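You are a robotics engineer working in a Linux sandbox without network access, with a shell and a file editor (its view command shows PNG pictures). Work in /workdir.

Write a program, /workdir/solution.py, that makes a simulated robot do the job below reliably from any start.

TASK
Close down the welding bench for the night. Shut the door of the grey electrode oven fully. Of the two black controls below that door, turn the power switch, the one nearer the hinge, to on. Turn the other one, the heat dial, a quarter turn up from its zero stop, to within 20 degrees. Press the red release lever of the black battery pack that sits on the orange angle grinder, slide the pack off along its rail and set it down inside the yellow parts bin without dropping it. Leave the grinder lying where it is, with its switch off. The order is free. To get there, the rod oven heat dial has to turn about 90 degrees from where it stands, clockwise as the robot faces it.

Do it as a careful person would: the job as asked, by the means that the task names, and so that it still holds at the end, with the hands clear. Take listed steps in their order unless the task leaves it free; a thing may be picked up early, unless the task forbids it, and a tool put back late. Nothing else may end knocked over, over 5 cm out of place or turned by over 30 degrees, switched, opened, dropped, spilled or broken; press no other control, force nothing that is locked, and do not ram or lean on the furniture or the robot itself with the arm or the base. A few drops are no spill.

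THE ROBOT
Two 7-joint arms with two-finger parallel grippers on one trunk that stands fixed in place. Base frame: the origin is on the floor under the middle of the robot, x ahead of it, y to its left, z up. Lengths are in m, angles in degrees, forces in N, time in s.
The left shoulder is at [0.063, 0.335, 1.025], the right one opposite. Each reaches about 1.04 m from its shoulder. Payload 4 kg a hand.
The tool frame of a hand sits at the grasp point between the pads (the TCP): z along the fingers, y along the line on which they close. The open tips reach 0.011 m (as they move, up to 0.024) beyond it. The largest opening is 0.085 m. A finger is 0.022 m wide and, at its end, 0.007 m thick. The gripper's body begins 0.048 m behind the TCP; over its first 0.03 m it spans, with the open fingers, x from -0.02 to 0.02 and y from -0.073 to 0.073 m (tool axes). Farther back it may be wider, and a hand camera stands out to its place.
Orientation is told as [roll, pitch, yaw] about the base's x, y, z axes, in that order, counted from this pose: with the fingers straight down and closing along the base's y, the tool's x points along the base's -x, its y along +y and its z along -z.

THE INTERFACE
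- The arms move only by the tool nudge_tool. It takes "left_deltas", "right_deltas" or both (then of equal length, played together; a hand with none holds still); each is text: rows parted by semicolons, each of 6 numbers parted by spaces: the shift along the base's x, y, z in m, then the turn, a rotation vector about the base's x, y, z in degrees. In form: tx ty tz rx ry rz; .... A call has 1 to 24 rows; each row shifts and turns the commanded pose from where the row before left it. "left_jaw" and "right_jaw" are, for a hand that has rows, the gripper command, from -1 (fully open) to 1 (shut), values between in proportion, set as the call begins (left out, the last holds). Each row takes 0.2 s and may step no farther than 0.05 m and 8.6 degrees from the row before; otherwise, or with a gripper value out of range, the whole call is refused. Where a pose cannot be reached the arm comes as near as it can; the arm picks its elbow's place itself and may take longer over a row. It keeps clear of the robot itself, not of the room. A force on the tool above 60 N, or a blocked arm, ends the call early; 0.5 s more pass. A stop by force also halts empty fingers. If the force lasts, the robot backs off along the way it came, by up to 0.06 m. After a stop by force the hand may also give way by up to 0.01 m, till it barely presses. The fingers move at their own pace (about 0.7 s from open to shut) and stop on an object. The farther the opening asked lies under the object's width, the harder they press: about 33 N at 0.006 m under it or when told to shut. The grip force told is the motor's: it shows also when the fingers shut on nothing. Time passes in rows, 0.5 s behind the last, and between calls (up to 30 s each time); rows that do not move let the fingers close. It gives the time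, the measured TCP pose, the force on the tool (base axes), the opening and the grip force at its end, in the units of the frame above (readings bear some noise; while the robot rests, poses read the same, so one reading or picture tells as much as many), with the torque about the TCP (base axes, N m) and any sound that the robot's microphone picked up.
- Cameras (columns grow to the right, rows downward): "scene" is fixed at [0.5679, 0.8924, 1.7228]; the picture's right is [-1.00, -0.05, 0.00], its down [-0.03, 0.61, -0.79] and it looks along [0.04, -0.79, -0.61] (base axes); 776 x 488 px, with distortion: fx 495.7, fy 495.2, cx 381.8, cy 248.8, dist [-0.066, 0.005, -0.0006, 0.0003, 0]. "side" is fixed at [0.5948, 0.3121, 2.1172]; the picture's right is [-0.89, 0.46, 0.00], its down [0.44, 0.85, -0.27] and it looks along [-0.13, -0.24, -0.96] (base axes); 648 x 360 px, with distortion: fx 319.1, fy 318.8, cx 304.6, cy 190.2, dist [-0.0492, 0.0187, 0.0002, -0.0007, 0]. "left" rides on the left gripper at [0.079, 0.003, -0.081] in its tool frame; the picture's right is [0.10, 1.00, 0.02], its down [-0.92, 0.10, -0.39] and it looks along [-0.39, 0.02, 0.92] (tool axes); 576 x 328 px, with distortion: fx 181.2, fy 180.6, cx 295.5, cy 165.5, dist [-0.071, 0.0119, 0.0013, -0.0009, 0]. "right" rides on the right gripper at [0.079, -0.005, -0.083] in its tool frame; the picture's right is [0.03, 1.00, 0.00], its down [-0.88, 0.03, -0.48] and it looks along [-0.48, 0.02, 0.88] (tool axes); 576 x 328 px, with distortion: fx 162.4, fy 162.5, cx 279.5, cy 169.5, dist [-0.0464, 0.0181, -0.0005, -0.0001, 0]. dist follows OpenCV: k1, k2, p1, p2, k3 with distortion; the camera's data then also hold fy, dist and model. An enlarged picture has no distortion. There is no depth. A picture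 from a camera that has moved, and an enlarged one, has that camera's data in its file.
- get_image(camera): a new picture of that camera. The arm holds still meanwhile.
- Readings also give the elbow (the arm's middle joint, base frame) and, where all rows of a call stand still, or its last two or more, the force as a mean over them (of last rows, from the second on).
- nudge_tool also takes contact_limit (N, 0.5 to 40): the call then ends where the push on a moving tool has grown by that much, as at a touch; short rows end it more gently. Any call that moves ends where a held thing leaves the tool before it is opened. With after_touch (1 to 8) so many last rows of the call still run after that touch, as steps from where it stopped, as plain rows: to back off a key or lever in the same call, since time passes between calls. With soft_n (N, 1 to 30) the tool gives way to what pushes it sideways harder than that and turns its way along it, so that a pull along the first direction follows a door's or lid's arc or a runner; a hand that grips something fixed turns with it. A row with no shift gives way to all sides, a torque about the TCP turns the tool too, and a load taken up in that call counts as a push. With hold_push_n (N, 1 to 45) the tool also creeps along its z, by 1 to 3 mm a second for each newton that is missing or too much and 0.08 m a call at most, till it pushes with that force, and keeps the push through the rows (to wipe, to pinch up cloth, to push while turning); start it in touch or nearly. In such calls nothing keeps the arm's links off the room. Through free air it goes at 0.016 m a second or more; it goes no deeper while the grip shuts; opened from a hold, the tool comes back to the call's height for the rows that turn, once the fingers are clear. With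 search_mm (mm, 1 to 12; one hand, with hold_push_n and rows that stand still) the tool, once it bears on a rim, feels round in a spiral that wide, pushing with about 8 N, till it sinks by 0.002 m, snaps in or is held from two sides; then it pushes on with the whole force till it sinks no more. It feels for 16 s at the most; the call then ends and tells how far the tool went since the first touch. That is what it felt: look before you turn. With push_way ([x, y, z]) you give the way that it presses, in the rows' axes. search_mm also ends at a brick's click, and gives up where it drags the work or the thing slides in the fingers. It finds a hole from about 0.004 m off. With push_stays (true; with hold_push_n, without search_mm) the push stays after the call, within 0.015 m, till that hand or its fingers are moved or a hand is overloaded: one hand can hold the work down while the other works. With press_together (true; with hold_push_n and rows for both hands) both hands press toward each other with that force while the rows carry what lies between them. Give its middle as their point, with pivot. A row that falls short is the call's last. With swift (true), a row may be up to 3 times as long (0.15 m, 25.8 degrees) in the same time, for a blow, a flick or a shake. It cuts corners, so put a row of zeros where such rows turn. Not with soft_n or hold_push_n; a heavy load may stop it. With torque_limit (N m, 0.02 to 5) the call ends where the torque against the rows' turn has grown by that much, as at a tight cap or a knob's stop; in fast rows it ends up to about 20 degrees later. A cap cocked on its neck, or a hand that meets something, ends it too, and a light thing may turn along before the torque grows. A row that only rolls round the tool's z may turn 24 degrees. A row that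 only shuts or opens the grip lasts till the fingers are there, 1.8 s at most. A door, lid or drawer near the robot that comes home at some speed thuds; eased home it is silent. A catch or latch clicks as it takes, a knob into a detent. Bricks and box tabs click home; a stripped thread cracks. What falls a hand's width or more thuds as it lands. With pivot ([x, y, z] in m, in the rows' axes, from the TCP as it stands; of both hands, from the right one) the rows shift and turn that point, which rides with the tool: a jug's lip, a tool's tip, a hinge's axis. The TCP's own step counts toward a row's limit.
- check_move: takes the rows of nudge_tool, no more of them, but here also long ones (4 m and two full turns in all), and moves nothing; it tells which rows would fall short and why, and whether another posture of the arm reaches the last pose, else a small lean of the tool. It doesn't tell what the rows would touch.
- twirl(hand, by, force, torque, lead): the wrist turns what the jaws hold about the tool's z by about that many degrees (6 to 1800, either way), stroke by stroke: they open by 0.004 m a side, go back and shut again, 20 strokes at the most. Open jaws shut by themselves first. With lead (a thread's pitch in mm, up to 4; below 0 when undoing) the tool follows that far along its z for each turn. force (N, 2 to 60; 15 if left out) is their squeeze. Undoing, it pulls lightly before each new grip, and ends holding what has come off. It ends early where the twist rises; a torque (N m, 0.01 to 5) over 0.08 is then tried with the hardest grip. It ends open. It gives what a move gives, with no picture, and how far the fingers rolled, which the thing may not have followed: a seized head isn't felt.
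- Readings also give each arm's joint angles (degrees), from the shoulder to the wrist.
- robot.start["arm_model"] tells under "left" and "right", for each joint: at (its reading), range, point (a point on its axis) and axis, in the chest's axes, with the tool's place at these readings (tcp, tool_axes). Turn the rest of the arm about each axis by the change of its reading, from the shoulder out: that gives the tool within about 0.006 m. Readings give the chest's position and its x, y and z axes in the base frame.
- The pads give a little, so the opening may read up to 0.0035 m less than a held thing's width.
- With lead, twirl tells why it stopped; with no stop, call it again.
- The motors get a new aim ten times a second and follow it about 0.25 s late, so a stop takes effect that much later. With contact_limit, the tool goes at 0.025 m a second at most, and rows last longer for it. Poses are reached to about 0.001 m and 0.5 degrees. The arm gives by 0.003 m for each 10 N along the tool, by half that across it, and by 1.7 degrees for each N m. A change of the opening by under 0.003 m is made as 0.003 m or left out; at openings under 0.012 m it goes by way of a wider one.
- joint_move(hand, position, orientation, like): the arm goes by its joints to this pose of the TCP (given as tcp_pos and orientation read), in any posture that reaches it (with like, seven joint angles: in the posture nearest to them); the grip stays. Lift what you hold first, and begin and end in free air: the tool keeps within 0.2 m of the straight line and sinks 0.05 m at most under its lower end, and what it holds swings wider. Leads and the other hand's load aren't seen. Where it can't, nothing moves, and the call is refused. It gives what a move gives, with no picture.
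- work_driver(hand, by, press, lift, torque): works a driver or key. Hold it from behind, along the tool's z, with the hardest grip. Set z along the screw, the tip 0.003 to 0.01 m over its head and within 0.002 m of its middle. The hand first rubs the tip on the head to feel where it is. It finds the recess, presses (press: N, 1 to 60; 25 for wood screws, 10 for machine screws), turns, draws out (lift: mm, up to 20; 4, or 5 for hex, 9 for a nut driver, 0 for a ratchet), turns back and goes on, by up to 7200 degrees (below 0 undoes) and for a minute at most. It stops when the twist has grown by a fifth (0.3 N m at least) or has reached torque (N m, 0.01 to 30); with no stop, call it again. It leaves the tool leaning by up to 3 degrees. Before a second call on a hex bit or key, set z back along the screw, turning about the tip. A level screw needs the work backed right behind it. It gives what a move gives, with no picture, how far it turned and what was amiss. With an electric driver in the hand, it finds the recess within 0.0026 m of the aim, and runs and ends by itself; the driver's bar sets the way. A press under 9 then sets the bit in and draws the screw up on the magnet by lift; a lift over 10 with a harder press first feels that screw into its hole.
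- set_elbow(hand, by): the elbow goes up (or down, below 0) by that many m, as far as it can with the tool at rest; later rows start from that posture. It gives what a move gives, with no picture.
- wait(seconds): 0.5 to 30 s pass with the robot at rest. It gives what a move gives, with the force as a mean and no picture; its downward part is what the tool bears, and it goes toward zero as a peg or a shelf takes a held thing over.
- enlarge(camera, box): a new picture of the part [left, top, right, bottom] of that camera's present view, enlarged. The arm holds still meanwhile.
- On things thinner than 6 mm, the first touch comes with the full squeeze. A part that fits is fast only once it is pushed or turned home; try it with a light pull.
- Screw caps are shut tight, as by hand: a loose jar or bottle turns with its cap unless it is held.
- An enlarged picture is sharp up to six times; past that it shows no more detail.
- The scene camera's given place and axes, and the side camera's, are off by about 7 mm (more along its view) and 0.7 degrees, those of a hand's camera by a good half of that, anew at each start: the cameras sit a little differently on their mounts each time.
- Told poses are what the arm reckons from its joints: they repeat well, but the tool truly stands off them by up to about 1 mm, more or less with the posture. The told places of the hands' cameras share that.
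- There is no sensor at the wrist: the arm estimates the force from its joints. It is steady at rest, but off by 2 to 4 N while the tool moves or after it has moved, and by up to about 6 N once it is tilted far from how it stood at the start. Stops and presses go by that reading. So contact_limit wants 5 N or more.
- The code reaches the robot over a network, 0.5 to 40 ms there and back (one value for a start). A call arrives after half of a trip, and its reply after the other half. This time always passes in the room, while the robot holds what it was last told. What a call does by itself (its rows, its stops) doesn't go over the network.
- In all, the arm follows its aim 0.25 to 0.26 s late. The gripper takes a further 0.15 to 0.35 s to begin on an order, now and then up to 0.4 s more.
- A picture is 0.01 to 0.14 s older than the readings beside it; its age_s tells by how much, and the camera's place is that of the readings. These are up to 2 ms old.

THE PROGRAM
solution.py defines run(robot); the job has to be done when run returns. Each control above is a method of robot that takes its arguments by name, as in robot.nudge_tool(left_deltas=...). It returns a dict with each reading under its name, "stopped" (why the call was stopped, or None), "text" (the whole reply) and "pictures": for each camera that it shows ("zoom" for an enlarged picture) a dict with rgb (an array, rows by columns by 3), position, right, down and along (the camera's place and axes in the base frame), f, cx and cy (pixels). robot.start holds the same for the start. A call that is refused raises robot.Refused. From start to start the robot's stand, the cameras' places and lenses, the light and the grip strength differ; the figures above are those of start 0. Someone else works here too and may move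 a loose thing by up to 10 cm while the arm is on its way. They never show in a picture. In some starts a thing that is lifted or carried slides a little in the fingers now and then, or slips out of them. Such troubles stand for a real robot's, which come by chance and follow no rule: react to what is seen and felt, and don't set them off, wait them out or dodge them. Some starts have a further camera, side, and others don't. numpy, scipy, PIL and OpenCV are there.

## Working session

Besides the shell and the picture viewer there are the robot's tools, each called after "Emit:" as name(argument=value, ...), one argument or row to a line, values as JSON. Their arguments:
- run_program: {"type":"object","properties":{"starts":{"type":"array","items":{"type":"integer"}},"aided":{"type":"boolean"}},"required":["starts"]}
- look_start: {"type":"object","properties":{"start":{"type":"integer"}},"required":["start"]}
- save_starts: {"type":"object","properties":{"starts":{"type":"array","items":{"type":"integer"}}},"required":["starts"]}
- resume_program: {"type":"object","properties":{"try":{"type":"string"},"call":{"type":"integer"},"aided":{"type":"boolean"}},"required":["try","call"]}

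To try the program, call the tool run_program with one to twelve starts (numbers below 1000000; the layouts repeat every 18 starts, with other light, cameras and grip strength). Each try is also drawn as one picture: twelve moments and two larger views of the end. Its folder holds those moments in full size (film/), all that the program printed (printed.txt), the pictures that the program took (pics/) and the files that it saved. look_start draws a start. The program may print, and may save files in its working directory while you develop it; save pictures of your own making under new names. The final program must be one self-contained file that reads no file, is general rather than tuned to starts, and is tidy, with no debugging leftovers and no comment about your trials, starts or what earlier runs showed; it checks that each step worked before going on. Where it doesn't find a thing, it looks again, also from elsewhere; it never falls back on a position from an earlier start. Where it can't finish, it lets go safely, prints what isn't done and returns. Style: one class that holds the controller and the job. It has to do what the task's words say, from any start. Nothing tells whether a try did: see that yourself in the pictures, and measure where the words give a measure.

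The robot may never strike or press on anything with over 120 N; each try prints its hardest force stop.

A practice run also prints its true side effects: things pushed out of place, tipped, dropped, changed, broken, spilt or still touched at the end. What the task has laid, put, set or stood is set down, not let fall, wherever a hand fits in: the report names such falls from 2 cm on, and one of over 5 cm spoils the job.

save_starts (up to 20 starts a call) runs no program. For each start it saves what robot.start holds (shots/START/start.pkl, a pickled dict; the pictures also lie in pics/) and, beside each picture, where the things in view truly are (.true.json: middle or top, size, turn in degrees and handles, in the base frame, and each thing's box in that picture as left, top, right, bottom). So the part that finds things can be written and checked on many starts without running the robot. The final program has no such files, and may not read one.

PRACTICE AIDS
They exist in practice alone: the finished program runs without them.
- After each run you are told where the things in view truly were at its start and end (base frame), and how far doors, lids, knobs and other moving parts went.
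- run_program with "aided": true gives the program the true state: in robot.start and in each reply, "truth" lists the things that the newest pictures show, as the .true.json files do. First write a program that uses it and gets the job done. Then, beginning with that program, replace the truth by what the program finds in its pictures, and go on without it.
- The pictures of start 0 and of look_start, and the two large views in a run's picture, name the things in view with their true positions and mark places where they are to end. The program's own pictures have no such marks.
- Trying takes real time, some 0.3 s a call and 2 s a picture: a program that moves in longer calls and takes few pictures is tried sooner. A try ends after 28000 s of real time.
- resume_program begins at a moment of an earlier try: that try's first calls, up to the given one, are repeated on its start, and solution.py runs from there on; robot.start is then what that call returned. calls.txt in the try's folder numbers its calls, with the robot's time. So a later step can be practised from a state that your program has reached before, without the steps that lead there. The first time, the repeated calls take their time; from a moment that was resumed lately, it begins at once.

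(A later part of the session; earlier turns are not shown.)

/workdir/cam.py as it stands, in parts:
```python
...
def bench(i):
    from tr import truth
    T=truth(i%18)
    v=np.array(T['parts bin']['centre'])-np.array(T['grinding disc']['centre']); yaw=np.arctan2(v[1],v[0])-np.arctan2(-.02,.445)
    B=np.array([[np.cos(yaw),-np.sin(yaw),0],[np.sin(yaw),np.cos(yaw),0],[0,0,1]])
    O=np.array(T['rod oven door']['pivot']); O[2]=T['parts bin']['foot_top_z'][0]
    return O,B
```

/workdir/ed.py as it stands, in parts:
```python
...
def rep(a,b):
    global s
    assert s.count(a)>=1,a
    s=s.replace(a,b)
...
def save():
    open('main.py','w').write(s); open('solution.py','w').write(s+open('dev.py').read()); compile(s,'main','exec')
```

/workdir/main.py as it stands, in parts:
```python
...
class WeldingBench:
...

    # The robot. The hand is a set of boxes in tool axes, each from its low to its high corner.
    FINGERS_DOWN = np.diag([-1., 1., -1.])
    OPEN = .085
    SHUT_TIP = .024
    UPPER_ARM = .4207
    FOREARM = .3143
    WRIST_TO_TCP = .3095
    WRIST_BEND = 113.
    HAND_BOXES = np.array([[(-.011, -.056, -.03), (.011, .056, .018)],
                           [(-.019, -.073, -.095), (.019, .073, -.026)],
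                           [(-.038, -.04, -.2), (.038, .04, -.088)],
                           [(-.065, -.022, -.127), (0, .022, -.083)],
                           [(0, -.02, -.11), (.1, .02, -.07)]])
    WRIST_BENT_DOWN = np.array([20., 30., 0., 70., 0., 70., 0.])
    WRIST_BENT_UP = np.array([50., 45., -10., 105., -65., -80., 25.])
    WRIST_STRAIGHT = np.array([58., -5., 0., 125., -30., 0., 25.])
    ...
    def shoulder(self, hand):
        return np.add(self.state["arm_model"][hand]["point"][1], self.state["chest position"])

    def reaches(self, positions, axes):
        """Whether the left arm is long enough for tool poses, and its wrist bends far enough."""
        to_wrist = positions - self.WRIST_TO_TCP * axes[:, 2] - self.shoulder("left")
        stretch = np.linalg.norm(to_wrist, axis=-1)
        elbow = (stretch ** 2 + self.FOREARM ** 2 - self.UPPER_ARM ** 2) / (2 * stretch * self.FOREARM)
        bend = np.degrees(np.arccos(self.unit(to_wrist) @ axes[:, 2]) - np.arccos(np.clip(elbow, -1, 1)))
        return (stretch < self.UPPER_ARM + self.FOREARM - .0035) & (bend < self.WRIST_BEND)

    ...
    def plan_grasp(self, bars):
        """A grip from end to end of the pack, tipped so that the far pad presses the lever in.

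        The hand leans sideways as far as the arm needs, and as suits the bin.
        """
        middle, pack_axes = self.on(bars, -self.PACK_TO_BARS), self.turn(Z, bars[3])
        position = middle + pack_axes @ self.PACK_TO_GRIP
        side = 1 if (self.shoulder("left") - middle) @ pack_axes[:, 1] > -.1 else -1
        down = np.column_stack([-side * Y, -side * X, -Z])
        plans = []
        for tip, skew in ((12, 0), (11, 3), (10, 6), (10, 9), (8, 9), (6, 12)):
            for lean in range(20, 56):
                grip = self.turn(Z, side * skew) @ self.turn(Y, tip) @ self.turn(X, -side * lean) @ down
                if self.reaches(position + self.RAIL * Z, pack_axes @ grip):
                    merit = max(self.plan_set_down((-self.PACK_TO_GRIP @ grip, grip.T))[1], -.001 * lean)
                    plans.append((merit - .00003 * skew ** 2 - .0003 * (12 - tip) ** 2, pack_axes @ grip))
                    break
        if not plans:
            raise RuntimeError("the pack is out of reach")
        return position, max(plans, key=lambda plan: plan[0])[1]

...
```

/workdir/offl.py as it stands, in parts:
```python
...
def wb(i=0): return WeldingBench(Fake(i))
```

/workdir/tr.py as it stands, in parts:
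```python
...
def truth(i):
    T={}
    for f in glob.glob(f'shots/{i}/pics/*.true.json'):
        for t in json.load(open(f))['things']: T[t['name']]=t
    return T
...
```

```bash
cd /workdir && cat dev.py ed.py sumlog.py; python3 sumlog.py 022; ls runs/022_start388881
```

```text
import time as _time, pickle as _pickle
np.set_printoptions(precision=4,suppress=True,linewidth=220)
class Dev(WeldingBench):
    log=[]
    def note(s,*a): s.log.append(' '.join(str(x) for x in a))
    n=0
    def call(s,name,**k):
        s.n+=1
        try: r=super().call(name,**k)
        except s.robot.Refused as e:
            s.note(s.n,'!REFUSED',name,e); raise
        h=k.get('hand') or ('left' if 'left_deltas' in k else 'right' if 'right_deltas' in k else 'left' if name=='wait' else None)
        if h:
            known=('time','left_','right_','chest','left joints allow','right joints allow')
            extra=[l[:170] for l in r['text'].split('\n') if not l.startswith(known)]
            dq=''
            if 'like' in k: dq='dq%.0f'%abs(np.array(k['like'])-r[h+'_joint angles']).max()
            s.note(s.n,name[:5],h[0],r.get('time'),r.get(h+'_tcp_pos'),'F',r.get(h+'_wrist_force'),'T',r.get(h+'_torque'),'g',r.get(h+'_finger_gap'),'q',[round(x) for x in r.get(h+'_joint angles')],dq,'!'+str(extra) if extra else '')
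        elif name=='enlarge' or name=='get_image':
            if 'truth' in r:
                T={t['name']:t for t in r['truth']}
                s.note(s.n,'  truth',[(n[-7:],T[n].get('now')) for n in T if 'oven' in n or 'release' in n],[(n[-4:],T[n]['centre'],T[n]['yaw'],T[n]['tilt']) for n in ('battery pack','angle grinder','parts bin') if n in T]) if name=='get_image' else 0
        return r
    def detect(s,p,kind):
        r=super().detect(p,kind); s.note(s.n,'  detect',kind,p and p['camera'],r[0] if r else '!NONE'); return r
    def adjust(s,marks):
        t=_time.process_time(); r=super().adjust(marks); s.note(s.n,'# adjust',marks[-1]['kind'],r[1][-1],'mount',r[0],'mis',np.round(r[2],1),'cpu %.1f'%(_time.process_time()-t)); return r
    def attempt(s,step,tries):
        def st():
            try: step()
            except Exception as e:
                s.note(s.n,'!!TROUBLE',repr(e)); print('trouble at',s.n,repr(e)); raise
        return super().attempt(st,tries)
    def confirm_pack(s,bars):
        o=s.sight
        def g(k,b):
            r=o(k,b)
            if r:
                pl,ax=s.viewpoint(r[1][0]); s.note(s.n,'# confirm %.4f'%np.linalg.norm(np.cross(r[1][1],(s.on(b,s.MARKS['bars'])-pl)@ax),axis=1).max())
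            return r
        s.sight=g
        try: return super().confirm_pack(bars)
        finally: del s.sight
    def pack_corners(s):
        r=super().pack_corners(); s.note(s.n,'# lowest %.4f'%(r[:,2].min()-s.bench_height)); return r
    def pointer(s,name):
        r=super().pointer(name); s.note(s.n,'# pointer',name,round(r,1)); return r
for _m in ('fit_bin','plan_grasp','pack_in_bin','pack_in_hand'):
    if hasattr(WeldingBench,_m):
        def _w(s,*a,_m=_m,**k):
            t=_time.process_time(); r=getattr(WeldingBench,_m)(s,*a,**k); s.note(s.n,'#',_m,' '.join(str(r).split())[:260],'cpu %.1f'%(_time.process_time()-t)); return r
        setattr(Dev,_m,_w)
def run(robot):
    d=Dev(robot); d.log=[]
    try: d.work()
    finally:
        open('log.txt','w').write('\n'.join(d.log)+'\n')
        _pickle.dump([dict(m,views=[({k:v for k,v in p.items() if k!='rgb'},b) for p,b in m['views']]) for m in d.marks],open('marks.pkl','wb'))
s=open('main.py').read()
def rep(a,b):
    global s
    assert s.count(a)>=1,a
    s=s.replace(a,b)
def cut(a,b,new):
    global s
    i=s.index(a); j=s.index(b,i); s=s[:i]+new+s[j:]
def save():
    open('main.py','w').write(s); open('solution.py','w').write(s+open('dev.py').read()); compile(s,'main','exec')
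import sys,glob,re
for pat in sys.argv[1:]:
  for d in sorted(glob.glob(f'runs/{pat}_start*')):
    L=open(d+'/log.txt').read().split('\n'); out=[]
    g=lambda k:[l for l in L if k in l]
    out.append('conf '+' '.join('%.1f'%(1000*float(l.split()[-1])) for l in g('# confirm')))
    out.append('low '+' '.join('%.1f'%(1000*float(l.split()[-1])) for l in g('# lowest')))
    out.append('mis '+(re.search(r'mis (\[.*?\])',g('# adjust')[-1]).group(1) if g('# adjust') else ''))
    out.append('hand '+' '.join('None' if 'None' in l else str([round(1000*float(x)) for x in re.search(r'\[(.*?)\]',l).group(1).split(',')]).replace(' ','') for l in g('pack_in_hand')))
    out.append('none '+' '.join(l.split()[0]+l.split()[2][0] for l in g('!NONE')))
    out.append(' '.join(l.split()[0]+':'+('REF' if 'REFUSED' in l else 'TROUBLE' if 'TROUBLE' in l else 'reach' if 'out of reach' in l else 'left' if 'left the tool' in l else 'thud') for l in L if re.search('REFUSED|TROUBLE|out of reach|left the tool|thud',l)))
    print(d[5:],' | '.join(out))
022_start105 conf 0.9 1.0 0.9 | low 69.5 4.3 | mis [0.4 0.4 0.9 1.4] | hand [-2,0,11] [-2,0,12] [-2,0,11] | none  | 11:REF 24:REF
022_start131313 conf 0.5 0.6 0.6 | low 69.9 4.4 | mis [0.3 0.4 0.7 1.2] | hand [-3,1,11] [-3,1,12] [-3,1,11] | none  | 11:REF 87:REF
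022_start2311 conf 1.1 0.4 0.5 | low 69.8 7.5 7.6 | mis [0.4 0.2 0.7 1.8] | hand [-2,1,9] [-2,1,9] [-2,0,9] [-2,0,9] [-1,0,8] [-1,0,9] | none  | 
022_start250006 conf 2.1 2.0 2.2 1.8 1.7 1.8 2.1 2.1 2.0 | low 70.2 3.5 | mis [0.5 0.5 0.8 1.1 1.1 1.1] | hand [-7,0,12] [-6,1,12] [-6,0,12] | none  | 94:reach 97:TROUBLE 128:reach 131:TROUBLE
022_start388881 conf 1.2 1.4 1.2 1.6 1.4 1.7 1.7 1.8 1.7 1.8 1.4 1.7 1.9 1.9 1.7 | low  | mis [0.4 0.8 0.9 1.1 0.9 1.1 0.8] | hand  | none  | 94:reach 97:TROUBLE 128:reach 131:TROUBLE 162:reach 165:TROUBLE 196:reach 199:TROUBLE 230:reach 233:TROUBLE
022_start40417 conf 0.9 0.8 0.6 | low 69.5 4.3 | mis [0.2 0.3 0.5 1.9] | hand [-2,1,12] [-2,1,11] [-1,1,12] | none  | 
022_start512345 conf 1.4 1.3 1.3 | low 70.5 7.1 7.0 | mis [0.5 0.4 0.5 1.6] | hand [-3,2,10] [-2,1,9] [-2,1,9] [-2,1,10] [-2,2,9] [-2,1,9] | none  | 15:REF 24:REF 88:REF
022_start70123 conf 0.7 0.6 0.7 | low 70.1 4.7 | mis [0.6 0.3 0.5 1.4] | hand [-6,1,8] [-5,0,8] [-5,1,8] | none 66b | 
calls.txt
film
film.png
log.txt
marks.pkl
pics
printed.txt
solution.py
```

```bash
cd /workdir && awk '$1>=78 && $1<=100' runs/022_start388881/log.txt | cut -c1-420; echo; awk '$1>=92 && $1<=100' runs/022_start250006/log.txt | cut -c1-420; echo;  awk '$1>=158 && $1<=172' runs/022_start250006/log.txt | cut -c1-420
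```

```text
78 joint l 147.9 [0.7373, 0.2335, 1.1274] F [0.8, 0.8, -0.2] T [0.03, 0.06, -0.15] g 0.0297 q [8, 26, 0, 70, -1, 46, 1] dq0 
79 # fit_bin [ 0.9019 0.2021 0.8911 -5.453 0.9974] cpu 0.1
79 # plan_grasp (array([0.692 , 0.2422, 0.9747]), array([[ 0.0702, -0.9735, -0.2175], [-0.7417, 0.0949, -0.664 ], [ 0.6671, 0.2079, -0.7154]])) cpu 0.4
80 nudge l 149.8 [0.7373, 0.2331, 1.1277] F [0.4, 1.0, -0.1] T [0.15, -0.01, -0.09] g 0.0851 q [8, 26, 0, 70, -1, 46, 2]  
81 joint l 154.5 [0.7128, 0.2407, 1.0625] F [1.4, 0.1, 1.0] T [0.15, -0.11, -0.24] g 0.0851 q [-11, 67, -6, 6, -41, 114, 80] dq2 
82 nudge l 155.5 [0.7045, 0.2404, 1.0247] F [1.5, 0.4, 2.1] T [0.19, -0.07, -0.09] g 0.0851 q [-10, 70, -6, 5, -40, 116, 82]  
84   detect bars left [ 0.6947  0.241   0.9863 -5.5     1.    ]
84 # confirm 0.0012
85 nudge r 157.3 [0.2762, -0.4533, 1.2906] F [0.5, 2.1, 1.6] T [-0.24, 0.08, -0.06] g 0.0 q [-30, -12, 0, 72, 0, 108, 0]  
86 joint r 161.8 [0.395, 0.0904, 1.2237] F [1.9, -1.5, 2.1] T [0.11, 0.27, 0.36] g 0.0 q [52, 4, -4, 83, 9, 54, -59] dq3 
87 nudge r 164.8 [0.6008, 0.2438, 1.0123] F [-0.3, -0.1, 1.9] T [-0.05, 0.01, 0.23] g 0.0 q [45, 43, -4, 62, 8, 35, -53]  
89   detect bars left [ 0.6945  0.2408  0.9871 -5.5     1.    ]
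89 # confirm 0.0014
90 nudge r 168.5 [0.6003, 0.2433, 0.9799] F [1.2, -0.5, 3.6] T [-0.18, 0.32, 0.36] g 0.0 q [46, 44, -3, 66, 8, 29, -53]  !["stopped in row 15 (right hand): the force on the tool changed by as much as was asked; the commanded pose now lies on the row's line, as far along as the tool got"]
91 nudge r 170.6 [0.6002, 0.2432, 0.9798] F [-5.9, -7.2, 24.0] T [-0.18, 0.24, 0.13] g 0.0 q [46, 44, -3, 68, 8, 27, -54]  
93   detect bars left [ 0.6946  0.241   0.9871 -5.5     1.    ]
93 # confirm 0.0012
94 nudge l 172.6 [0.6978, 0.2411, 1.0025] F [1.4, 1.0, 0.9] T [-0.02, 0.03, -0.2] g 0.0851 q [-10, 73, -5, 3, -40, 118, 83]  !['left hand out of reach, approached as far as the arm can: row 6 (row 6: joint 4, 6 at its end (1 is at the shoulder); short by 0.004 m and 1.0 degrees)']
95 nudge r 174.2 [0.5998, 0.2432, 0.9882] F [0.0, 1.5, 0.6] T [-0.12, -0.01, -0.09] g 0.0 q [46, 44, -3, 65, 7, 32, -53]  
96 nudge r 177.3 [0.3957, 0.0905, 1.2226] F [-0.2, 0.0, 1.5] T [-0.08, 0.03, 0.15] g 0.0 q [53, 4, -2, 84, 9, 53, -59]  
97 joint r 181.6 [0.276, -0.4525, 1.2912] F [0.9, 1.0, 0.9] T [-0.01, 0.11, -0.05] g 0.0 q [-28, -12, 1, 72, 0, 108, 0] dq2 
97 !!TROUBLE RuntimeError("the fingers don't get round the pack")
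98 nudge l 182.3 [0.6983, 0.2414, 1.002] F [1.0, 0.5, 1.3] T [0.18, 0.04, -0.31] g 0.0851 q [-10, 72, -5, 6, -40, 116, 84]  
99 nudge l 184.1 [0.7077, 0.2751, 1.0772] F [0.2, -0.2, 0.5] T [0.01, -0.04, -0.21] g 0.0851 q [-14, 68, -6, 1, -42, 117, 80]  
100 joint l 188.9 [0.55, 0.3001, 1.2202] F [0.1, 0.8, 0.3] T [0.14, -0.1, -0.27] g 0.0851 q [0, -4, -2, 93, -3, 49, 4] dq1 

93   detect bars left [ 0.7094  0.2216  0.9991 -4.75    1.    ]
93 # confirm 0.0022
94 nudge l 171.8 [0.7108, 0.2227, 1.0106] F [0.4, 0.3, 2.3] T [0.4, 0.25, 0.41] g 0.0852 q [-7, 72, 33, 2, -77, 116, 78]  !['left hand out of reach, approached as far as the arm can: row 7 (row 7: joint 4, 6 at its end (1 is at the shoulder); short by 0.004 m and 1.0 degrees)']
95 nudge r 173.5 [0.6159, 0.2233, 0.9988] F [1.0, -0.4, -0.2] T [0.02, 0.07, 0.1] g 0.0 q [43, 43, -3, 65, 3, 32, -45]  
96 nudge r 176.7 [0.4109, 0.0693, 1.2369] F [0.4, -1.2, -1.2] T [0.27, -0.29, 0.1] g 0.0 q [49, 3, -2, 82, 5, 55, -52]  
97 joint r 180.8 [0.2767, -0.4539, 1.2908] F [0.6, 0.0, 0.0] T [-0.06, 0.08, -0.07] g 0.0 q [-28, -12, 1, 72, 0, 108, 0] dq2 
97 !!TROUBLE RuntimeError("the fingers don't get round the pack")
98 nudge l 182.3 [0.7113, 0.2241, 1.0096] F [-0.1, -0.3, -0.6] T [0.23, 0.24, 0.4] g 0.0852 q [-6, 70, 34, 6, -76, 116, 81]  
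99 nudge l 184.3 [0.7178, 0.2567, 1.0868] F [1.4, 0.2, 0.2] T [0.14, 0.28, 0.34] g 0.0852 q [-9, 63, 32, 10, -76, 114, 81]  
100 joint l 188.9 [0.5496, 0.3, 1.2197] F [-1.0, 0.4, -0.1] T [-0.01, 0.12, -0.03] g 0.0852 q [5, -4, 3, 94, -2, 49, 4] dq3 

158 nudge r 280.5 [0.6151, 0.2237, 0.9928] F [0.3, -1.4, 1.1] T [0.11, 0.0, 0.23] g 0.0 q [43, 43, -3, 66, 3, 31, -46]  !["stopped in row 16 (right hand): the force on the tool changed by as much as was asked; the commanded pose now lies on the row's line, as far along as the tool got"]
159 nudge r 282.6 [0.6147, 0.2232, 0.9926] F [-7.9, -9.5, 24.0] T [0.12, 0.02, 0.31] g 0.0 q [43, 43, -3, 68, 3, 27, -46]  
161   detect bars left [ 0.7094  0.2218  0.9998 -4.75    1.    ]
161 # confirm 0.0020
162 nudge l 287.8 [0.7082, 0.2239, 0.9871] F [1.3, -0.5, -1.1] T [0.2, 0.44, 0.25] g 0.0852 q [-2, 71, 59, 16, -98, 118, 88]  
163 nudge l 289.2 [0.7062, 0.223, 0.9891] F [-1.7, -1.2, -0.8] T [0.06, 0.25, 0.3] g 0.0717 q [-2, 70, 59, 16, -98, 118, 88]  !['heard: pop']
164 nudge l 290.0 [0.706, 0.2255, 0.9894] F [-1.4, 3.8, 0.6] T [0.15, 0.37, 0.16] g 0.0711 q [-2, 70, 59, 16, -98, 118, 88]  !['heard: snap']
165 nudge l 292.8 [0.7077, 0.2234, 1.0085] F [1.1, -1.3, -4.1] T [0.46, 0.25, 0.07] g 0.0711 q [-6, 72, 56, 4, -100, 117, 79]  !['heard: pop']
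166 nudge r 294.5 [0.6151, 0.2229, 0.9975] F [1.5, -1.3, -0.7] T [0.2, -0.07, 0.32] g 0.0 q [43, 43, -3, 66, 3, 31, -46]  
167 nudge r 297.8 [0.4113, 0.0693, 1.2372] F [-0.2, -1.2, -1.0] T [0.18, -0.15, 0.21] g 0.0 q [48, 3, -2, 82, 4, 55, -51]  
168 joint r 302.1 [0.2768, -0.4529, 1.2909] F [0.7, 0.5, -1.3] T [-0.17, 0.14, -0.01] g 0.0 q [-28, -12, 1, 72, 0, 108, 0] dq2 
168 # lowest 0.0702
169 nudge l 304.2 [0.7063, 0.2229, 1.0587] F [1.8, 0.6, -3.5] T [0.26, 0.43, 0.08] g 0.0711 q [-4, 65, 52, 11, -94, 117, 81]  
171 # pack_in_hand (array([-0.0071, 0.0004, 0.0122]), array([[ 0.1558, -0.734 , 0.661 ], [-0.9821, -0.0436, 0.1831], [-0.1055, -0.6777, -0.7277]])) cpu 0.1
172 nudge l 310.6 [0.9085, 0.1898, 1.067] F [-0.9, -0.1, -4.2] T [-0.02, 0.09, 0.09] g 0.0717 q [12, 64, 68, 11, -74, 75, 2]  
```

```bash
cd /workdir && grep -n "^ *94" -A3 runs/022_start388881/calls.txt | cut -c1-900 | head; cat tmp/g.py; cat tmp/x1.py | head -40; cat offl.py
```

```text
94:94 172.6 s nudge_tool
95-95 174.2 s nudge_tool
96-96 177.3 s nudge_tool
97-97 181.6 s joint_move
from offl import *
down=np.column_stack([-Y,-X,-Z])
for i in range(18):
    w=wb(i); T=truth(i); O,B=bench(i); yaw=np.degrees(np.arctan2(B[1,0],B[0,0])); w.bin=np.r_[T['parts bin']['centre'][:2],O[2],yaw,1]
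    bars=np.r_[np.array(T['battery pack']['centre'])+B@w.PACK_TO_BARS,yaw,1]
    p,R=w.plan_grasp(bars); g=B.T@R; out=[]
    e=Rotation.from_matrix(g@down.T).as_euler('ZYX',degrees=True)
    rise=w.unit(Z-R[2,1]*R[:,1])
    for h in (0,.05,.09):
        q=w.posture('left',*w.within_reach(p+h*rise,R),np.array([0,25,0,65,0,50,0.])); out.append(None if q is None else q.round().astype(int))
    print(i,((w.shoulder('left')-p)@B).round(2),e.round(),*out)

np.set_printoptions(precision=4,suppress=True,linewidth=220)
def run(robot):
    r=robot.get_image(camera='left')
    st=dict(robot.start); st['pictures']=r['pictures']; print('arm_model' in st)
    class R: pass
    robot.start.update(st)
    w=WeldingBench(robot); w.mount=np.array([0.0007,-0.0009,-0.0031,-0.3622,-0.1555,0.1379])
    bars=np.array([0.6765,0.3134,0.9995,3.8,1]); B=w.turn(Z,3.8)
    position=w.on(bars,-w.PACK_TO_BARS+w.PACK_TO_GRIP)
    G=lambda t,k=0:B@w.turn(Z,k)@w.turn(Y,t)@w.turn(X,-22)@np.column_stack([-Y,-X,-Z])
    w.set_gap('left',.085); w.travel('left',*w.within_reach(position+.08*Z,G(5))); w.set_gap('right',0)
    over,pr=w.holding_pose(bars,.03); waiting=over-.12*pr[:,2]-.05*X
    w.travel('right',waiting+(-.1,-.1,.12),pr); w.glide('right',(waiting,pr),(over,pr))
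    w.shift('right',-.045*Z,step=.003,contact_limit=8); print(w.pose('right')[0]-over,w.force('right'))
    w.play('right',[np.zeros(6)]*8,hold_push_n=20,push_way=[0,0,-1],push_stays=True); print(w.state['text'][-300:],w.pose('right')[0]-over,w.force('right'))
    def tr():
        T={t['name']:t for t in robot.get_image(camera='left')['truth']}
        return T['first battery pack release']['now'],T['battery pack']['centre'][2],T.get('angle grinder',{}).get('tilt')
    for t,k in ():
        w.glide('left',(position+.03*Z,G(t,k)),(position,G(t,k)),step=.01); w.set_gap('left',0); print(t,k,w.gap('left'),w.force('left'),w.state['left_torque'],tr()); w.set_gap('left',.085)
    for t in (0,3,4.5,6,7,8,9,10):
        w.glide('left',(position+.03*Z,G(t)),(position,G(t)),step=.01); w.set_gap('left',0); a=tr()
        ok=w.shift('left',.02*Z,step=.002,contact_limit=22); print(t,a,ok,w.gap('left'),w.force('left'),w.force('right'),tr(),w.sounds.strip())
        w.sounds=''; print('   ',w.pose('left')[0]-position,w.pose('right')[0]-over)
        if ok and w.force('left')[2]>-9 and w.gap('left')>.06: break
        w.glide('left',(position,G(t))); w.set_gap('left',.085)
import sys,time; from main import *; from tr import *; from cam import load,bench
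np.set_printoptions(precision=4,suppress=True,linewidth=220)
class Fake:
    Refused=Exception
    def __init__(s,i): s.start=start(i)
def wb(i=0): return WeldingBench(Fake(i))
```

```bash
cd /workdir && cat tr.py cam.py | head -50; cat > tmp/d.py <<'E'
from offl import *
import os
for i in sorted(map(int,os.listdir('shots')),key=lambda i:(i%18,i)):
    w=wb(i); T=truth(i)
    try:
        O,B=bench(i); yaw=np.degrees(np.arctan2(B[1,0],B[0,0]))
        print(i%18,i,T['battery pack']['centre'],round(yaw,1),((w.shoulder('left')-T['battery pack']['centre'])@B).round(3),w.shoulder('left'),T['parts bin']['centre'])
    except Exception as e: print(i,repr(e))
print(w.state['arm_model']['left']['range'])
E
python3 tmp/d.py
```

```text
import json,glob,pickle,numpy as np
def truth(i):
    T={}
    for f in glob.glob(f'shots/{i}/pics/*.true.json'):
        for t in json.load(open(f))['things']: T[t['name']]=t
    return T
def start(i): return pickle.load(open(f'shots/{i}/start.pkl','rb'))
if __name__=='__main__':
    import os
    for i in sorted(int(x) for x in os.listdir('shots')):
        T=truth(i)
        d=T['rod oven door'];g=T['angle grinder'];b=T['battery pack'];n=T['parts bin']
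        print(i,'door',d['pivot'],d['handles'][0],d['axis'][2],d['now'],'sw',T.get('rod oven power switch',{}).get('pivot'),T.get('rod oven power switch',{}).get('axis'),'dial',T.get('rod oven heat dial',{}).get('pivot'),T.get('rod oven heat dial',{}).get('now'))
        print('     gr',g['centre'],g['size'],g['yaw'],g['foot_top_z'],'bat',b['centre'],b['size'],'bin',n['centre'],n['size'],n['yaw'], [k for k in T if k not in ('rod oven door','rod oven power switch','rod oven heat dial','angle grinder','battery pack','parts bin','grinding disc','angle grinder switch')])
import json,cv2,numpy as np
np.set_printoptions(precision=4,suppress=True,linewidth=200)
def load(f):
    c=json.load(open(f.replace('.png','.json'))); c={k:(np.array(v) if isinstance(v,list) else v) for k,v in c.items()}
    c['rgb']=cv2.imread(f)[:,:,::-1].copy(); return c
def KM(c): return np.array([[c['f'],0,c['cx']],[0,c.get('fy',c['f']),c['cy']],[0,0,1.]])
def ray(c,uv):
    n=cv2.undistortPoints(np.array(uv,float).reshape(-1,1,2),KM(c),np.array(c.get('dist',np.zeros(5)),float)).reshape(-1,2)
    d=n[:,:1]*c['right']+n[:,1:]*c['down']+c['along']; return (d/np.linalg.norm(d,axis=1)[:,None]).squeeze()
def proj(c,P):
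    d=(np.array(P,float).reshape(-1,3)-c['position'])@np.array([c['right'],c['down'],c['along']]).T
    return cv2.projectPoints(d,np.zeros(3),np.zeros(3),KM(c),np.array(c.get('dist',np.zeros(5)),float))[0].reshape(-1,2)
def tri(obs):
    A=np.zeros((3,3));b=np.zeros(3)
    for c,uv in obs:
        d=ray(c,uv);M=np.eye(3)-np.outer(d,d);A+=M;b+=M@c['position']
    p=np.linalg.solve(A,b); return p,[float(np.round(np.linalg.norm(np.cross(p-c['position'],ray(c,uv))),4)) for c,uv in obs]
def hit(c,uv,p,n):
    d=np.atleast_2d(ray(c,uv)); return (c['position']+d*(((np.array(p)-c['position'])@n)/(d@n))[:,None]).squeeze()
def bench(i):
    from tr import truth
    T=truth(i%18)
    v=np.array(T['parts bin']['centre'])-np.array(T['grinding disc']['centre']); yaw=np.arctan2(v[1],v[0])-np.arctan2(-.02,.445)
    B=np.array([[np.cos(yaw),-np.sin(yaw),0],[np.sin(yaw),np.cos(yaw),0],[0,0,1]])
    O=np.array(T['rod oven door']['pivot']); O[2]=T['parts bin']['foot_top_z'][0]
    return O,B
0 0 [0.67, 0.313, 0.977] 3.7 [-0.605  0.061  0.048] [0.0627 0.3348 1.025 ] [0.886, 0.307, 0.949]
0 18 [0.67, 0.313, 0.977] 3.7 [-0.605  0.061  0.048] [0.0627 0.3346 1.0249] [0.886, 0.307, 0.949]
1 1 [0.625, 0.217, 0.974] 0.6 [-0.561  0.124  0.051] [0.0629 0.3345 1.0248] [0.84, 0.199, 0.946]
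1 19 [0.625, 0.217, 0.974] 0.6 [-0.561  0.124  0.051] [0.0629 0.3348 1.0249] [0.84, 0.199, 0.946]
2 2 [0.647, 0.221, 0.965] 6.6 [-0.568  0.179  0.06 ] [0.0627 0.3345 1.0247] [0.863, 0.226, 0.937]
2 20 [0.647, 0.221, 0.965] 6.6 [-0.567  0.18   0.06 ] [0.0628 0.3346 1.0247] [0.863, 0.226, 0.937]
3 3 [0.618, 0.368, 0.972] 6.7 [-0.555  0.031  0.053] [0.0632 0.3341 1.0247] [0.834, 0.373, 0.944]
3 21 [0.618, 0.368, 0.972] 6.7 [-0.556  0.032  0.053] [0.0618 0.3349 1.0249] [0.834, 0.373, 0.944]
4 4 [0.701, 0.224, 0.978] -4.5 [-0.645  0.06   0.047] [0.0626 0.3345 1.0247] [0.914, 0.187, 0.95]
4 22 [0.701, 0.224, 0.978] -4.5 [-0.645  0.06   0.047] [0.0625 0.3347 1.0248] [0.914, 0.187, 0.95]
5 5 [0.683, 0.314, 0.97] -0.3 [-0.621  0.018  0.055] [0.0625 0.3348 1.0249] [0.898, 0.293, 0.942]
5 23 [0.683, 0.314, 0.97] -0.3 [-0.619  0.017  0.055] [0.0642 0.3334 1.0248] [0.898, 0.294, 0.942]
6 6 [0.691, 0.288, 0.97] -5.3 [-0.629 -0.012  0.055] [0.0636 0.3339 1.0246] [0.903, 0.248, 0.942]
6 24 [0.691, 0.288, 0.97] -5.3 [-0.631 -0.011  0.055] [0.0621 0.3349 1.0249] [0.903, 0.248, 0.942]
7 7 [0.657, 0.149, 0.978] -4.9 [-0.608  0.134  0.047] [0.0625 0.3345 1.0248] [0.869, 0.111, 0.95]
7 25 [0.657, 0.149, 0.978] -4.9 [-0.608  0.134  0.047] [0.0629 0.3346 1.025 ] [0.869, 0.111, 0.95]
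8 8 [0.65, 0.295, 0.983] 1.8 [-0.586  0.058  0.042] [0.0626 0.3346 1.0251] [0.866, 0.282, 0.955]
8 26 [0.65, 0.295, 0.983] 1.8 [-0.585  0.057  0.042] [0.0634 0.3339 1.0248] [0.866, 0.282, 0.955]
9 9 [0.688, 0.242, 0.965] -5.4 [-0.631  0.033  0.06 ] [0.0625 0.3349 1.0248] [0.9, 0.202, 0.937]
9 27 [0.688, 0.242, 0.965] -5.4 [-0.631  0.033  0.06 ] [0.0631 0.3347 1.0246] [0.9, 0.202, 0.937]
9 999999 [0.688, 0.242, 0.965] -5.4 [-0.631  0.033  0.06 ] [0.0628 0.3345 1.0247] [0.9, 0.202, 0.937]
10 10 [0.634, 0.336, 0.963] 7.0 [-0.565  0.064  0.062] [0.0651 0.3316 1.0249] [0.849, 0.342, 0.935]
10 28 [0.634, 0.336, 0.963] 7.0 [-0.566  0.066  0.062] [0.0646 0.3329 1.0247] [0.85, 0.342, 0.935]
11 11 [0.645, 0.28, 0.97] 2.4 [-0.578  0.078  0.055] [0.064  0.3337 1.0248] [0.86, 0.27, 0.942]
11 29 [0.645, 0.28, 0.97] 2.4 [-0.58   0.08   0.055] [0.0617 0.335  1.0249] [0.86, 0.27, 0.942]
11 1001 [0.645, 0.281, 0.97] 2.4 [-0.58   0.078  0.055] [0.0626 0.3347 1.0249] [0.86, 0.27, 0.942]
12 12 [0.68, 0.249, 0.972] -1.4 [-0.619  0.07   0.053] [0.0627 0.3345 1.0247] [0.895, 0.223, 0.944]
12 30 [0.68, 0.249, 0.972] -1.4 [-0.619  0.07   0.053] [0.0629 0.3345 1.0248] [0.895, 0.223, 0.944]
13 13 [0.703, 0.217, 0.981] -5.8 [-0.649  0.052  0.044] [0.0628 0.3347 1.0248] [0.914, 0.175, 0.953]
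13 31 [0.703, 0.217, 0.981] -5.8 [-0.649  0.052  0.044] [0.0629 0.3344 1.0247] [0.914, 0.175, 0.953]
14 14 [0.629, 0.352, 0.982] 6.2 [-0.563  0.041  0.043] [0.0649 0.3324 1.025 ] [0.845, 0.355, 0.954]
14 32 [0.629, 0.352, 0.982] 6.2 [-0.565  0.044  0.043] [0.0625 0.3346 1.0248] [0.845, 0.355, 0.954]
15 15 [0.637, 0.27, 0.981] 3.6 [-0.569  0.101  0.044] [0.0626 0.3347 1.0249] [0.853, 0.264, 0.953]
15 33 [0.637, 0.27, 0.981] 3.6 [-0.569  0.101  0.044] [0.0628 0.3346 1.0247] [0.853, 0.264, 0.953]
15 777777 [0.637, 0.27, 0.981] 3.6 [-0.569  0.101  0.044] [0.0625 0.3347 1.0247] [0.853, 0.264, 0.953]
16 16 [0.682, 0.236, 0.969] -3.0 [-0.624  0.067  0.056] [0.0627 0.3348 1.0247] [0.895, 0.205, 0.941]
16 34 [0.682, 0.236, 0.969] -3.0 [-0.624  0.067  0.056] [0.0625 0.3348 1.0248] [0.895, 0.205, 0.941]
16 50002 [0.682, 0.236, 0.969] -3.0 [-0.623  0.066  0.056] [0.0628 0.3345 1.025 ] [0.895, 0.205, 0.941]
17 17 [0.683, 0.257, 0.963] -1.9 [-0.623  0.057  0.062] [0.0627 0.3345 1.0249] [0.898, 0.229, 0.935]
17 35 [0.683, 0.257, 0.963] -1.9 [-0.623  0.057  0.062] [0.0623 0.3349 1.0247] [0.898, 0.229, 0.935]
[[-175.0, 175.0], [-126.0, 126.0], [-175.0, 175.0], [2.0, 145.0], [-175.0, 175.0], [-117.0, 117.0], [-175.0, 175.0]]
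```

```bash
cd /workdir && cat > tmp/e1.py <<'E'
from ed import *
rep("WRIST_BEND = 113.","WRIST_BEND = 111.")
rep("self.UPPER_ARM + self.FOREARM - .0035","self.UPPER_ARM + self.FOREARM - .006")
rep("if self.reaches(position + self.RAIL * Z, pack_axes @ grip):","if self.reaches(position + pack_axes @ (.006, 0, self.RAIL), pack_axes @ grip):")
save()
E
python3 tmp/g.py > tmp/g_old.txt; python3 tmp/e1.py; python3 tmp/g.py > tmp/g_new.txt; cat tmp/g_old.txt; echo; cat tmp/g_new.txt; cat tmp/b.py
```

```text
0 [-0.61  0.06  0.04] [ -0.  12. -20.] [ -9  59  -4  26 -17 108  87] [ -9  60  -5  13 -18 115  83] [ -9  59  -3   9 -20 116  81]
1 [-0.56  0.12  0.04] [ -0.  12. -20.] [  0  49   0  48 -20  95  87] [  0  51  -3  35 -19 105  82] [ -1  54  -7  20 -17 115  78]
2 [-0.57  0.18  0.05] [  3.  11. -20.] [ -1  49   0  49 -21  90  80] [ -1  50   0  37 -21 100  77] [ -2  54  -5  22 -19 110  72]
3 [-0.56  0.03  0.04] [  3.  11. -20.] [-15  47   0  52 -19  94  93] [-15  48  -2  40 -18 103  89] [-16  51  -7  27 -16 113  85]
4 [-0.65  0.06  0.04] [  6.  10. -28.] [ -4  64  -4  17 -26 107  82] [ -4  64  -2   8 -29 112  78] [ -5  61  -2   7 -31 111  76]
5 [-0.62  0.02  0.04] [  0.  12. -38.] [-16  67  -8  18 -30 112  90] [-15  67  -6   9 -35 116  85] [-16  65  -3   5 -40 117  81]
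6 [-0.63 -0.01  0.04] [  3.  11. -41.] [-14  69  -8  15 -33 112  90] [-14  71 -23   3 -21 117  82] [-14  66  -2   5 -43 115  81]
7 [-0.61  0.13  0.04] [ -0.  12. -20.] [  6  60  -3  24 -19 106  81] [  6  62  -3   9 -20 115  77] [  6  58  -3  10 -21 113  76]
8 [-0.59  0.06  0.03] [  3.  11. -20.] [ -7  52   0  40 -20 100  88] [ -8  55  -5  23 -17 111  83] [ -8  55  -6  16 -18 115  80]
9 [-0.63  0.03  0.05] [ -0.  12. -43.] [-11  70  -8  15 -35 112  89] [-10  69  -5   7 -41 115  83] [-11  66  -4   7 -43 113  81]
10 [-0.57  0.06  0.05] [  0.  12. -20.] [-11  50   0  46 -19  96  92] [-12  52  -4  33 -17 106  87] [-12  56  -6  20 -16 115  83]
11 [-0.58  0.08  0.04] [ -0.  12. -20.] [ -5  52   0  41 -19  99  90] [ -6  56  -5  25 -17 111  84] [ -6  56  -6  16 -18 115  81]
12 [-0.62  0.07  0.04] [  3.  11. -20.] [ -3  60  -3  24 -18 106  84] [ -3  63  -3   9 -20 115  80] [ -3  59  -3   9 -21 113  79]
13 [-0.65  0.05  0.03] [  3.  11. -45.] [ -9  70  -6  14 -39 109  85] [ -9  69  -4   7 -44 112  80] [-10  66  -2   6 -48 111  77]
14 [-0.57  0.04  0.03] [  3.  11. -20.] [-13  48   0  47 -19  96  91] [-14  50  -4  34 -18 106  86] [-14  53  -7  21 -16 115  82]
15 [-0.57  0.1   0.03] [ -0.  12. -20.] [ -5  50   0  44 -20  98  88] [ -6  53  -5  29 -17 109  82] [ -6  54  -6  19 -18 115  79]
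16 [-0.63  0.07  0.05] [  0.  12. -28.] [ -5  65  -5  18 -24 110  86] [ -5  65  -4   8 -27 115  82] [ -5  62  -3   7 -30 114  80]
17 [-0.63  0.06  0.05] [ -0.  12. -26.] [ -6  65  -5  18 -22 110  87] [ -6  66  -2   5 -27 117  82] [ -6  62  -2   7 -27 114  81]

0 [-0.61  0.06  0.04] [  0.  12. -24.] [-11  59  -4  27 -21 106  88] [-11  60  -6  16 -21 113  84] [-11  58  -5  13 -23 113  82]
1 [-0.56  0.12  0.04] [ -0.  12. -20.] [  0  49   0  48 -20  95  87] [  0  51  -3  35 -19 105  82] [ -1  53  -6  23 -17 113  78]
2 [-0.57  0.18  0.05] [  3.  11. -20.] [ -1  49   0  49 -21  90  80] [ -1  50   0  37 -21 100  77] [ -2  54  -5  22 -19 110  72]
3 [-0.56  0.03  0.04] [  3.  11. -20.] [-15  47   0  52 -19  94  93] [-15  48  -2  40 -18 103  89] [-16  51  -7  27 -16 113  85]
4 [-0.65  0.06  0.04] [  3.  11. -47.] [-11  67  -5  22 -42 106  89] [-11  68  -6  12 -43 110  81] [-11  65  -5  11 -46 109  79]
5 [-0.62  0.02  0.04] [  3.  11. -30.] [-13  62  -5  24 -25 107  90] [-13  63  -6  12 -26 114  84] [-13  60  -5  12 -28 112  83]
6 [-0.63 -0.01  0.04] [  6.  10. -33.] [-12  63  -5  23 -28 107  90] [-11  65  -5  11 -30 113  84] [-12  61  -5  11 -32 112  82]
7 [-0.61  0.13  0.04] [  0.  12. -22.] [  5  59  -3  26 -21 105  82] [  5  61  -5  13 -21 112  77] [  5  58  -4  12 -22 111  76]
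8 [-0.59  0.06  0.03] [  0.  12. -20.] [ -7  54  -2  35 -18 104  90] [ -8  56  -6  21 -17 112  85] [ -8  54  -5  18 -18 113  83]
9 [-0.63  0.03  0.05] [  3.  11. -36.] [ -9  64  -5  23 -31 106  90] [ -9  65  -6  12 -32 112  83] [ -9  63  -5  11 -35 111  81]
10 [-0.57  0.06  0.05] [  0.  12. -20.] [-11  50   0  46 -19  96  92] [-12  52  -4  33 -17 106  87] [-12  54  -6  22 -17 113  83]
11 [-0.58  0.08  0.04] [ -0.  12. -20.] [ -5  52   0  41 -19  99  90] [ -6  56  -5  25 -17 111  84] [ -7  55  -6  20 -18 113  82]
12 [-0.62  0.07  0.04] [ -0.  12. -33.] [ -8  63  -5  24 -28 107  88] [ -8  64  -6  11 -30 114  82] [ -9  61  -5  11 -32 112  80]
13 [-0.65  0.05  0.03] [  3.  11. -53.] [-12  69  -6  22 -46 106  89] [-12  70  -6  11 -49 110  81] [-12  67  -5  11 -51 109  79]
14 [-0.57  0.04  0.03] [  3.  11. -20.] [-13  48   0  47 -19  96  91] [-14  50  -4  34 -18 106  86] [-14  52  -6  24 -17 113  83]
15 [-0.57  0.1   0.03] [ -0.  12. -20.] [ -5  50   0  44 -20  98  88] [ -6  53  -5  29 -17 109  82] [ -6  53  -6  22 -18 112  80]
16 [-0.63  0.07  0.05] [  0.  12. -36.] [ -8  64  -5  23 -31 107  89] [ -8  66  -6  11 -33 114  82] [ -9  62  -6  12 -34 111  81]
17 [-0.63  0.06  0.05] [  0.  12. -35.] [-10  64  -5  23 -29 107  90] [ -9  66  -6  11 -31 114  83] [-10  63  -5  10 -34 113  81]
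from offl import *
import glob
for d in sorted(glob.glob('runs/01[45]_start[0126]')):
    i=int(d.split('start')[1]); w=wb(i); T=truth(i); w.bench_height=T['parts bin']['foot_top_z'][0]
    f=sorted(glob.glob(d+'/pics/*_left.png'))[-1]; p=load(f); p['camera']='left'
    t=time.time(); r=w.fit_bin(p); print(i,r,T['parts bin']['centre'],T['parts bin']['yaw'],time.time()-t)
for i in range(18):
    w=wb(i); T=truth(i); O,B=bench(i); w.bench_height=O[2]; yaw=np.degrees(np.arctan2(B[1,0],B[0,0]))
    out=[]
    for c in w.cameras:
        r=w.fit_bin(dict(w.state['pictures'][c],camera=c)); out.append(c+':'+('-' if r is None else '%.3f'%np.linalg.norm(r[:2]-T['parts bin']['centre'][:2])))
    w.bin=np.r_[T['parts bin']['centre'][:2],O[2],yaw,1]; bars=np.r_[np.array(T['battery pack']['centre'])+B@w.PACK_TO_BARS,yaw,1]
    t=time.time(); p,R=w.plan_grasp(bars); g=B.T@R; t=time.time()-t
    e=Rotation.from_matrix(g@np.column_stack([-Y,-X,-Z]).T).as_euler('ZYX',degrees=True)
    pl,m=w.plan_set_down((-w.PACK_TO_GRIP@g,g.T))
    print(i,*out,e.round(0),'merit %.4f'%m,'t %.1f'%t,pl and ((pl[0]-w.bin[:3])@B,'tilt',np.degrees(np.arccos(min(1,(pl[1]@g.T)[2,2]))).round()))
```

```bash
cd /workdir && awk '$1>=94' runs/022_start2311/log.txt | cut -c1-330; cat runs/022_start2311/printed.txt
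```

```text
94 nudge l 167.7 [0.6642, 0.1492, 0.988] F [2.4, 1.9, -1.0] T [-0.54, 0.14, 0.16] g 0.0853 q [5, 61, -9, 22, -14, 107, 80]  
95 nudge l 169.6 [0.6604, 0.1492, 0.9895] F [1.7, 1.6, 0.1] T [-0.53, 0.18, 0.13] g 0.0704 q [5, 60, -8, 23, -14, 107, 80]  
96 nudge l 170.3 [0.6604, 0.1492, 0.9895] F [1.4, 1.6, 1.2] T [-0.5, 0.2, 0.02] g 0.0704 q [5, 60, -8, 23, -14, 107, 80]  
97 nudge l 173.0 [0.6612, 0.1482, 1.0073] F [1.0, 0.3, -6.5] T [-0.41, -0.04, -0.16] g 0.0704 q [6, 62, -9, 17, -14, 111, 78]  !['heard: pop']
98 nudge r 174.5 [0.5692, 0.1491, 1.0032] F [-1.0, -1.4, -0.6] T [0.08, 0.0, 0.05] g 0.0 q [40, 32, -4, 85, 0, 23, -42]  
99 nudge r 177.6 [0.3638, -0.0058, 1.2373] F [0.6, -3.2, -0.3] T [0.32, 0.14, 0.63] g 0.0 q [44, -9, -3, 93, 1, 56, -48]  
100 joint r 181.6 [0.2764, -0.4539, 1.2911] F [-0.6, 0.2, -1.2] T [-0.15, 0.0, 0.08] g 0.0 q [-29, -12, 1, 72, 0, 108, 0] dq1 
100 # lowest 0.0698
101 nudge l 183.1 [0.6615, 0.1489, 1.0579] F [1.0, 1.4, -5.3] T [-0.43, 0.0, 0.04] g 0.0704 q [5, 59, -9, 14, -15, 114, 76]  
103 # pack_in_hand (array([-0.0023, 0.0009, 0.0093]), array([[ 0.072 , -0.9379, 0.3394], [-0.9782, 0. , 0.2074], [-0.1946, -0.3469, -0.9175]])) cpu 0.0
104 nudge l 189.3 [0.8493, 0.108, 1.0552] F [2.1, -0.2, -5.0] T [-0.18, 0.1, -0.26] g 0.0704 q [13, 63, 10, 7, -19, 82, -9]  
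105 # fit_bin [ 0.8696 0.1112 0.9044 -4.6683 1.006 ] cpu 0.0
107 # pack_in_hand (array([-0.0019, 0.0007, 0.0087]), array([[ 0.0786, -0.9384, 0.3365], [-0.9777, -0.0067, 0.2097], [-0.1945, -0.3455, -0.918 ]])) cpu 0.1
108 nudge l 194.6 [0.8507, 0.1152, 0.9503] F [1.1, 2.1, -4.0] T [-0.5, -0.02, -0.19] g 0.0704 q [12, 70, 9, 8, -19, 80, -8]  
109 nudge l 196.9 [0.8494, 0.1146, 0.9432] F [-1.2, 1.3, -2.0] T [-0.3, -0.17, -0.12] g 0.0704 q [12, 69, 9, 11, -18, 78, -7]  !["stopped in row 9 (left hand): the force on the tool changed by as much as was asked; the commanded pose now lies on the row's line, as far along as the tool got"]
111 # pack_in_hand (array([-0.0019, 0.0002, 0.0087]), array([[ 0.0823, -0.938 , 0.3368], [-0.9774, -0.0098, 0.2114], [-0.195 , -0.3466, -0.9175]])) cpu 0.1
111 # lowest 0.0075
112 nudge l 199.9 [0.8512, 0.1155, 1.0524] F [0.7, 0.6, -6.1] T [-0.34, -0.12, -0.2] g 0.0704 q [12, 61, 9, 12, -18, 78, -8]  
113 joint l 203.4 [0.7075, 0.1595, 1.1485] F [0.1, 1.1, -4.9] T [-0.18, -0.06, -0.25] g 0.0707 q [14, 23, 0, 70, -1, 49, 2] dq0 
114 # fit_bin None cpu 0.1
115 joint l 205.6 [0.5495, 0.3003, 1.2203] F [2.0, 1.1, -4.0] T [-0.35, 0.12, -0.16] g 0.0707 q [6, -4, 4, 93, -2, 50, 3] dq4 
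116 # fit_bin [ 0.8737 0.1106 0.9044 -4.5551 1.003 ] cpu 0.1
117 joint l 208.4 [0.7102, 0.1593, 1.1481] F [0.6, 0.7, -4.7] T [-0.2, 0.0, -0.11] g 0.0707 q [14, 24, 0, 70, -1, 49, 1] dq0 
118 # fit_bin None cpu 0.1
119 # fit_bin [ 0.8846 0.093 0.9044 -4.4061 0.9998] cpu 0.1
120 joint l 209.5 [0.7218, 0.1445, 1.1473] F [-0.3, 1.0, -6.0] T [-0.33, -0.25, -0.34] g 0.0707 q [15, 26, 0, 67, 0, 50, 1] dq1 
121 # fit_bin [ 0.8694 0.111 0.9044 -5.0379 1.0066] cpu 0.1
123 # pack_in_hand (array([-0.0018, 0.0003, 0.0088]), array([[ 0.0973, -0.9378, 0.3332], [-0.9752, -0.0229, 0.2202], [-0.1989, -0.3464, -0.9168]])) cpu 0.1
124 nudge l 212.5 [0.855, 0.1, 1.0571] F [1.8, 0.8, -4.9] T [-0.29, 0.17, -0.23] g 0.0707 q [12, 63, 0, 7, -11, 80, -11]  
125 # fit_bin [ 0.8703 0.1109 0.9044 -4.6081 1.016 ] cpu 0.0
127 # pack_in_hand (array([-0.0014, 0.0003, 0.008 ]), array([[ 0.0994, -0.9382, 0.3316], [-0.9747, -0.0248, 0.2222], [-0.2002, -0.3453, -0.9169]])) cpu 0.1
128 nudge l 218.8 [0.8518, 0.1142, 0.9491] F [1.8, 1.1, -4.1] T [-0.23, 0.17, -0.18] g 0.0707 q [12, 69, 1, 10, -10, 78, -10]  
129 nudge l 221.1 [0.8509, 0.1152, 0.9428] F [0.5, 0.5, -2.0] T [-0.14, -0.02, -0.08] g 0.0707 q [12, 69, 1, 11, -10, 78, -10]  !["stopped in row 9 (left hand): the force on the tool changed by as much as was asked; the commanded pose now lies on the row's line, as far along as the tool got"]
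131 # pack_in_hand (array([-0.0012, 0.0002, 0.0086]), array([[ 0.1022, -0.9367, 0.335 ], [-0.9748, -0.0272, 0.2213], [-0.1982, -0.3491, -0.9159]])) cpu 0.1
131 # lowest 0.0076
132 nudge l 222.3 [0.8522, 0.1144, 0.943] F [-0.4, 1.6, -1.4] T [-0.47, -0.21, -0.24] g 0.0849 q [12, 70, 1, 9, -10, 79, -10]  
133 nudge l 225.9 [0.8518, 0.115, 1.0533] F [1.4, 1.9, -1.2] T [-0.42, 0.0, -0.26] g 0.0849 q [12, 63, 0, 8, -10, 80, -11]  
134 joint l 229.5 [0.7058, 0.1601, 1.1487] F [0.6, 0.4, -2.3] T [-0.3, -0.14, -0.12] g 0.0849 q [14, 23, 0, 71, -2, 48, 2] dq1 
135 # fit_bin [ 0.8703 0.111 0.9044 -4.7691 1.0026] cpu 0.1
135 # pack_in_bin True cpu 0.1
136 joint l 233.3 [0.3007, 0.2671, 1.2913] F [0.7, -0.2, -1.4] T [-0.05, -0.06, -0.11] g 0.0849 q [13, -12, -1, 72, 0, 108, 2] dq1 
137 joint l 234.5 [0.2847, 0.2234, 1.2913] F [1.6, 2.1, 0.1] T [-0.2, 0.29, -0.07] g 0.0849 q [24, -12, -1, 72, 0, 108, 0] dq1 
done: shut the oven door
done: turn the power switch on
done: turn the heat dial up
done: put the battery pack in the bin
done: clear the hands
```

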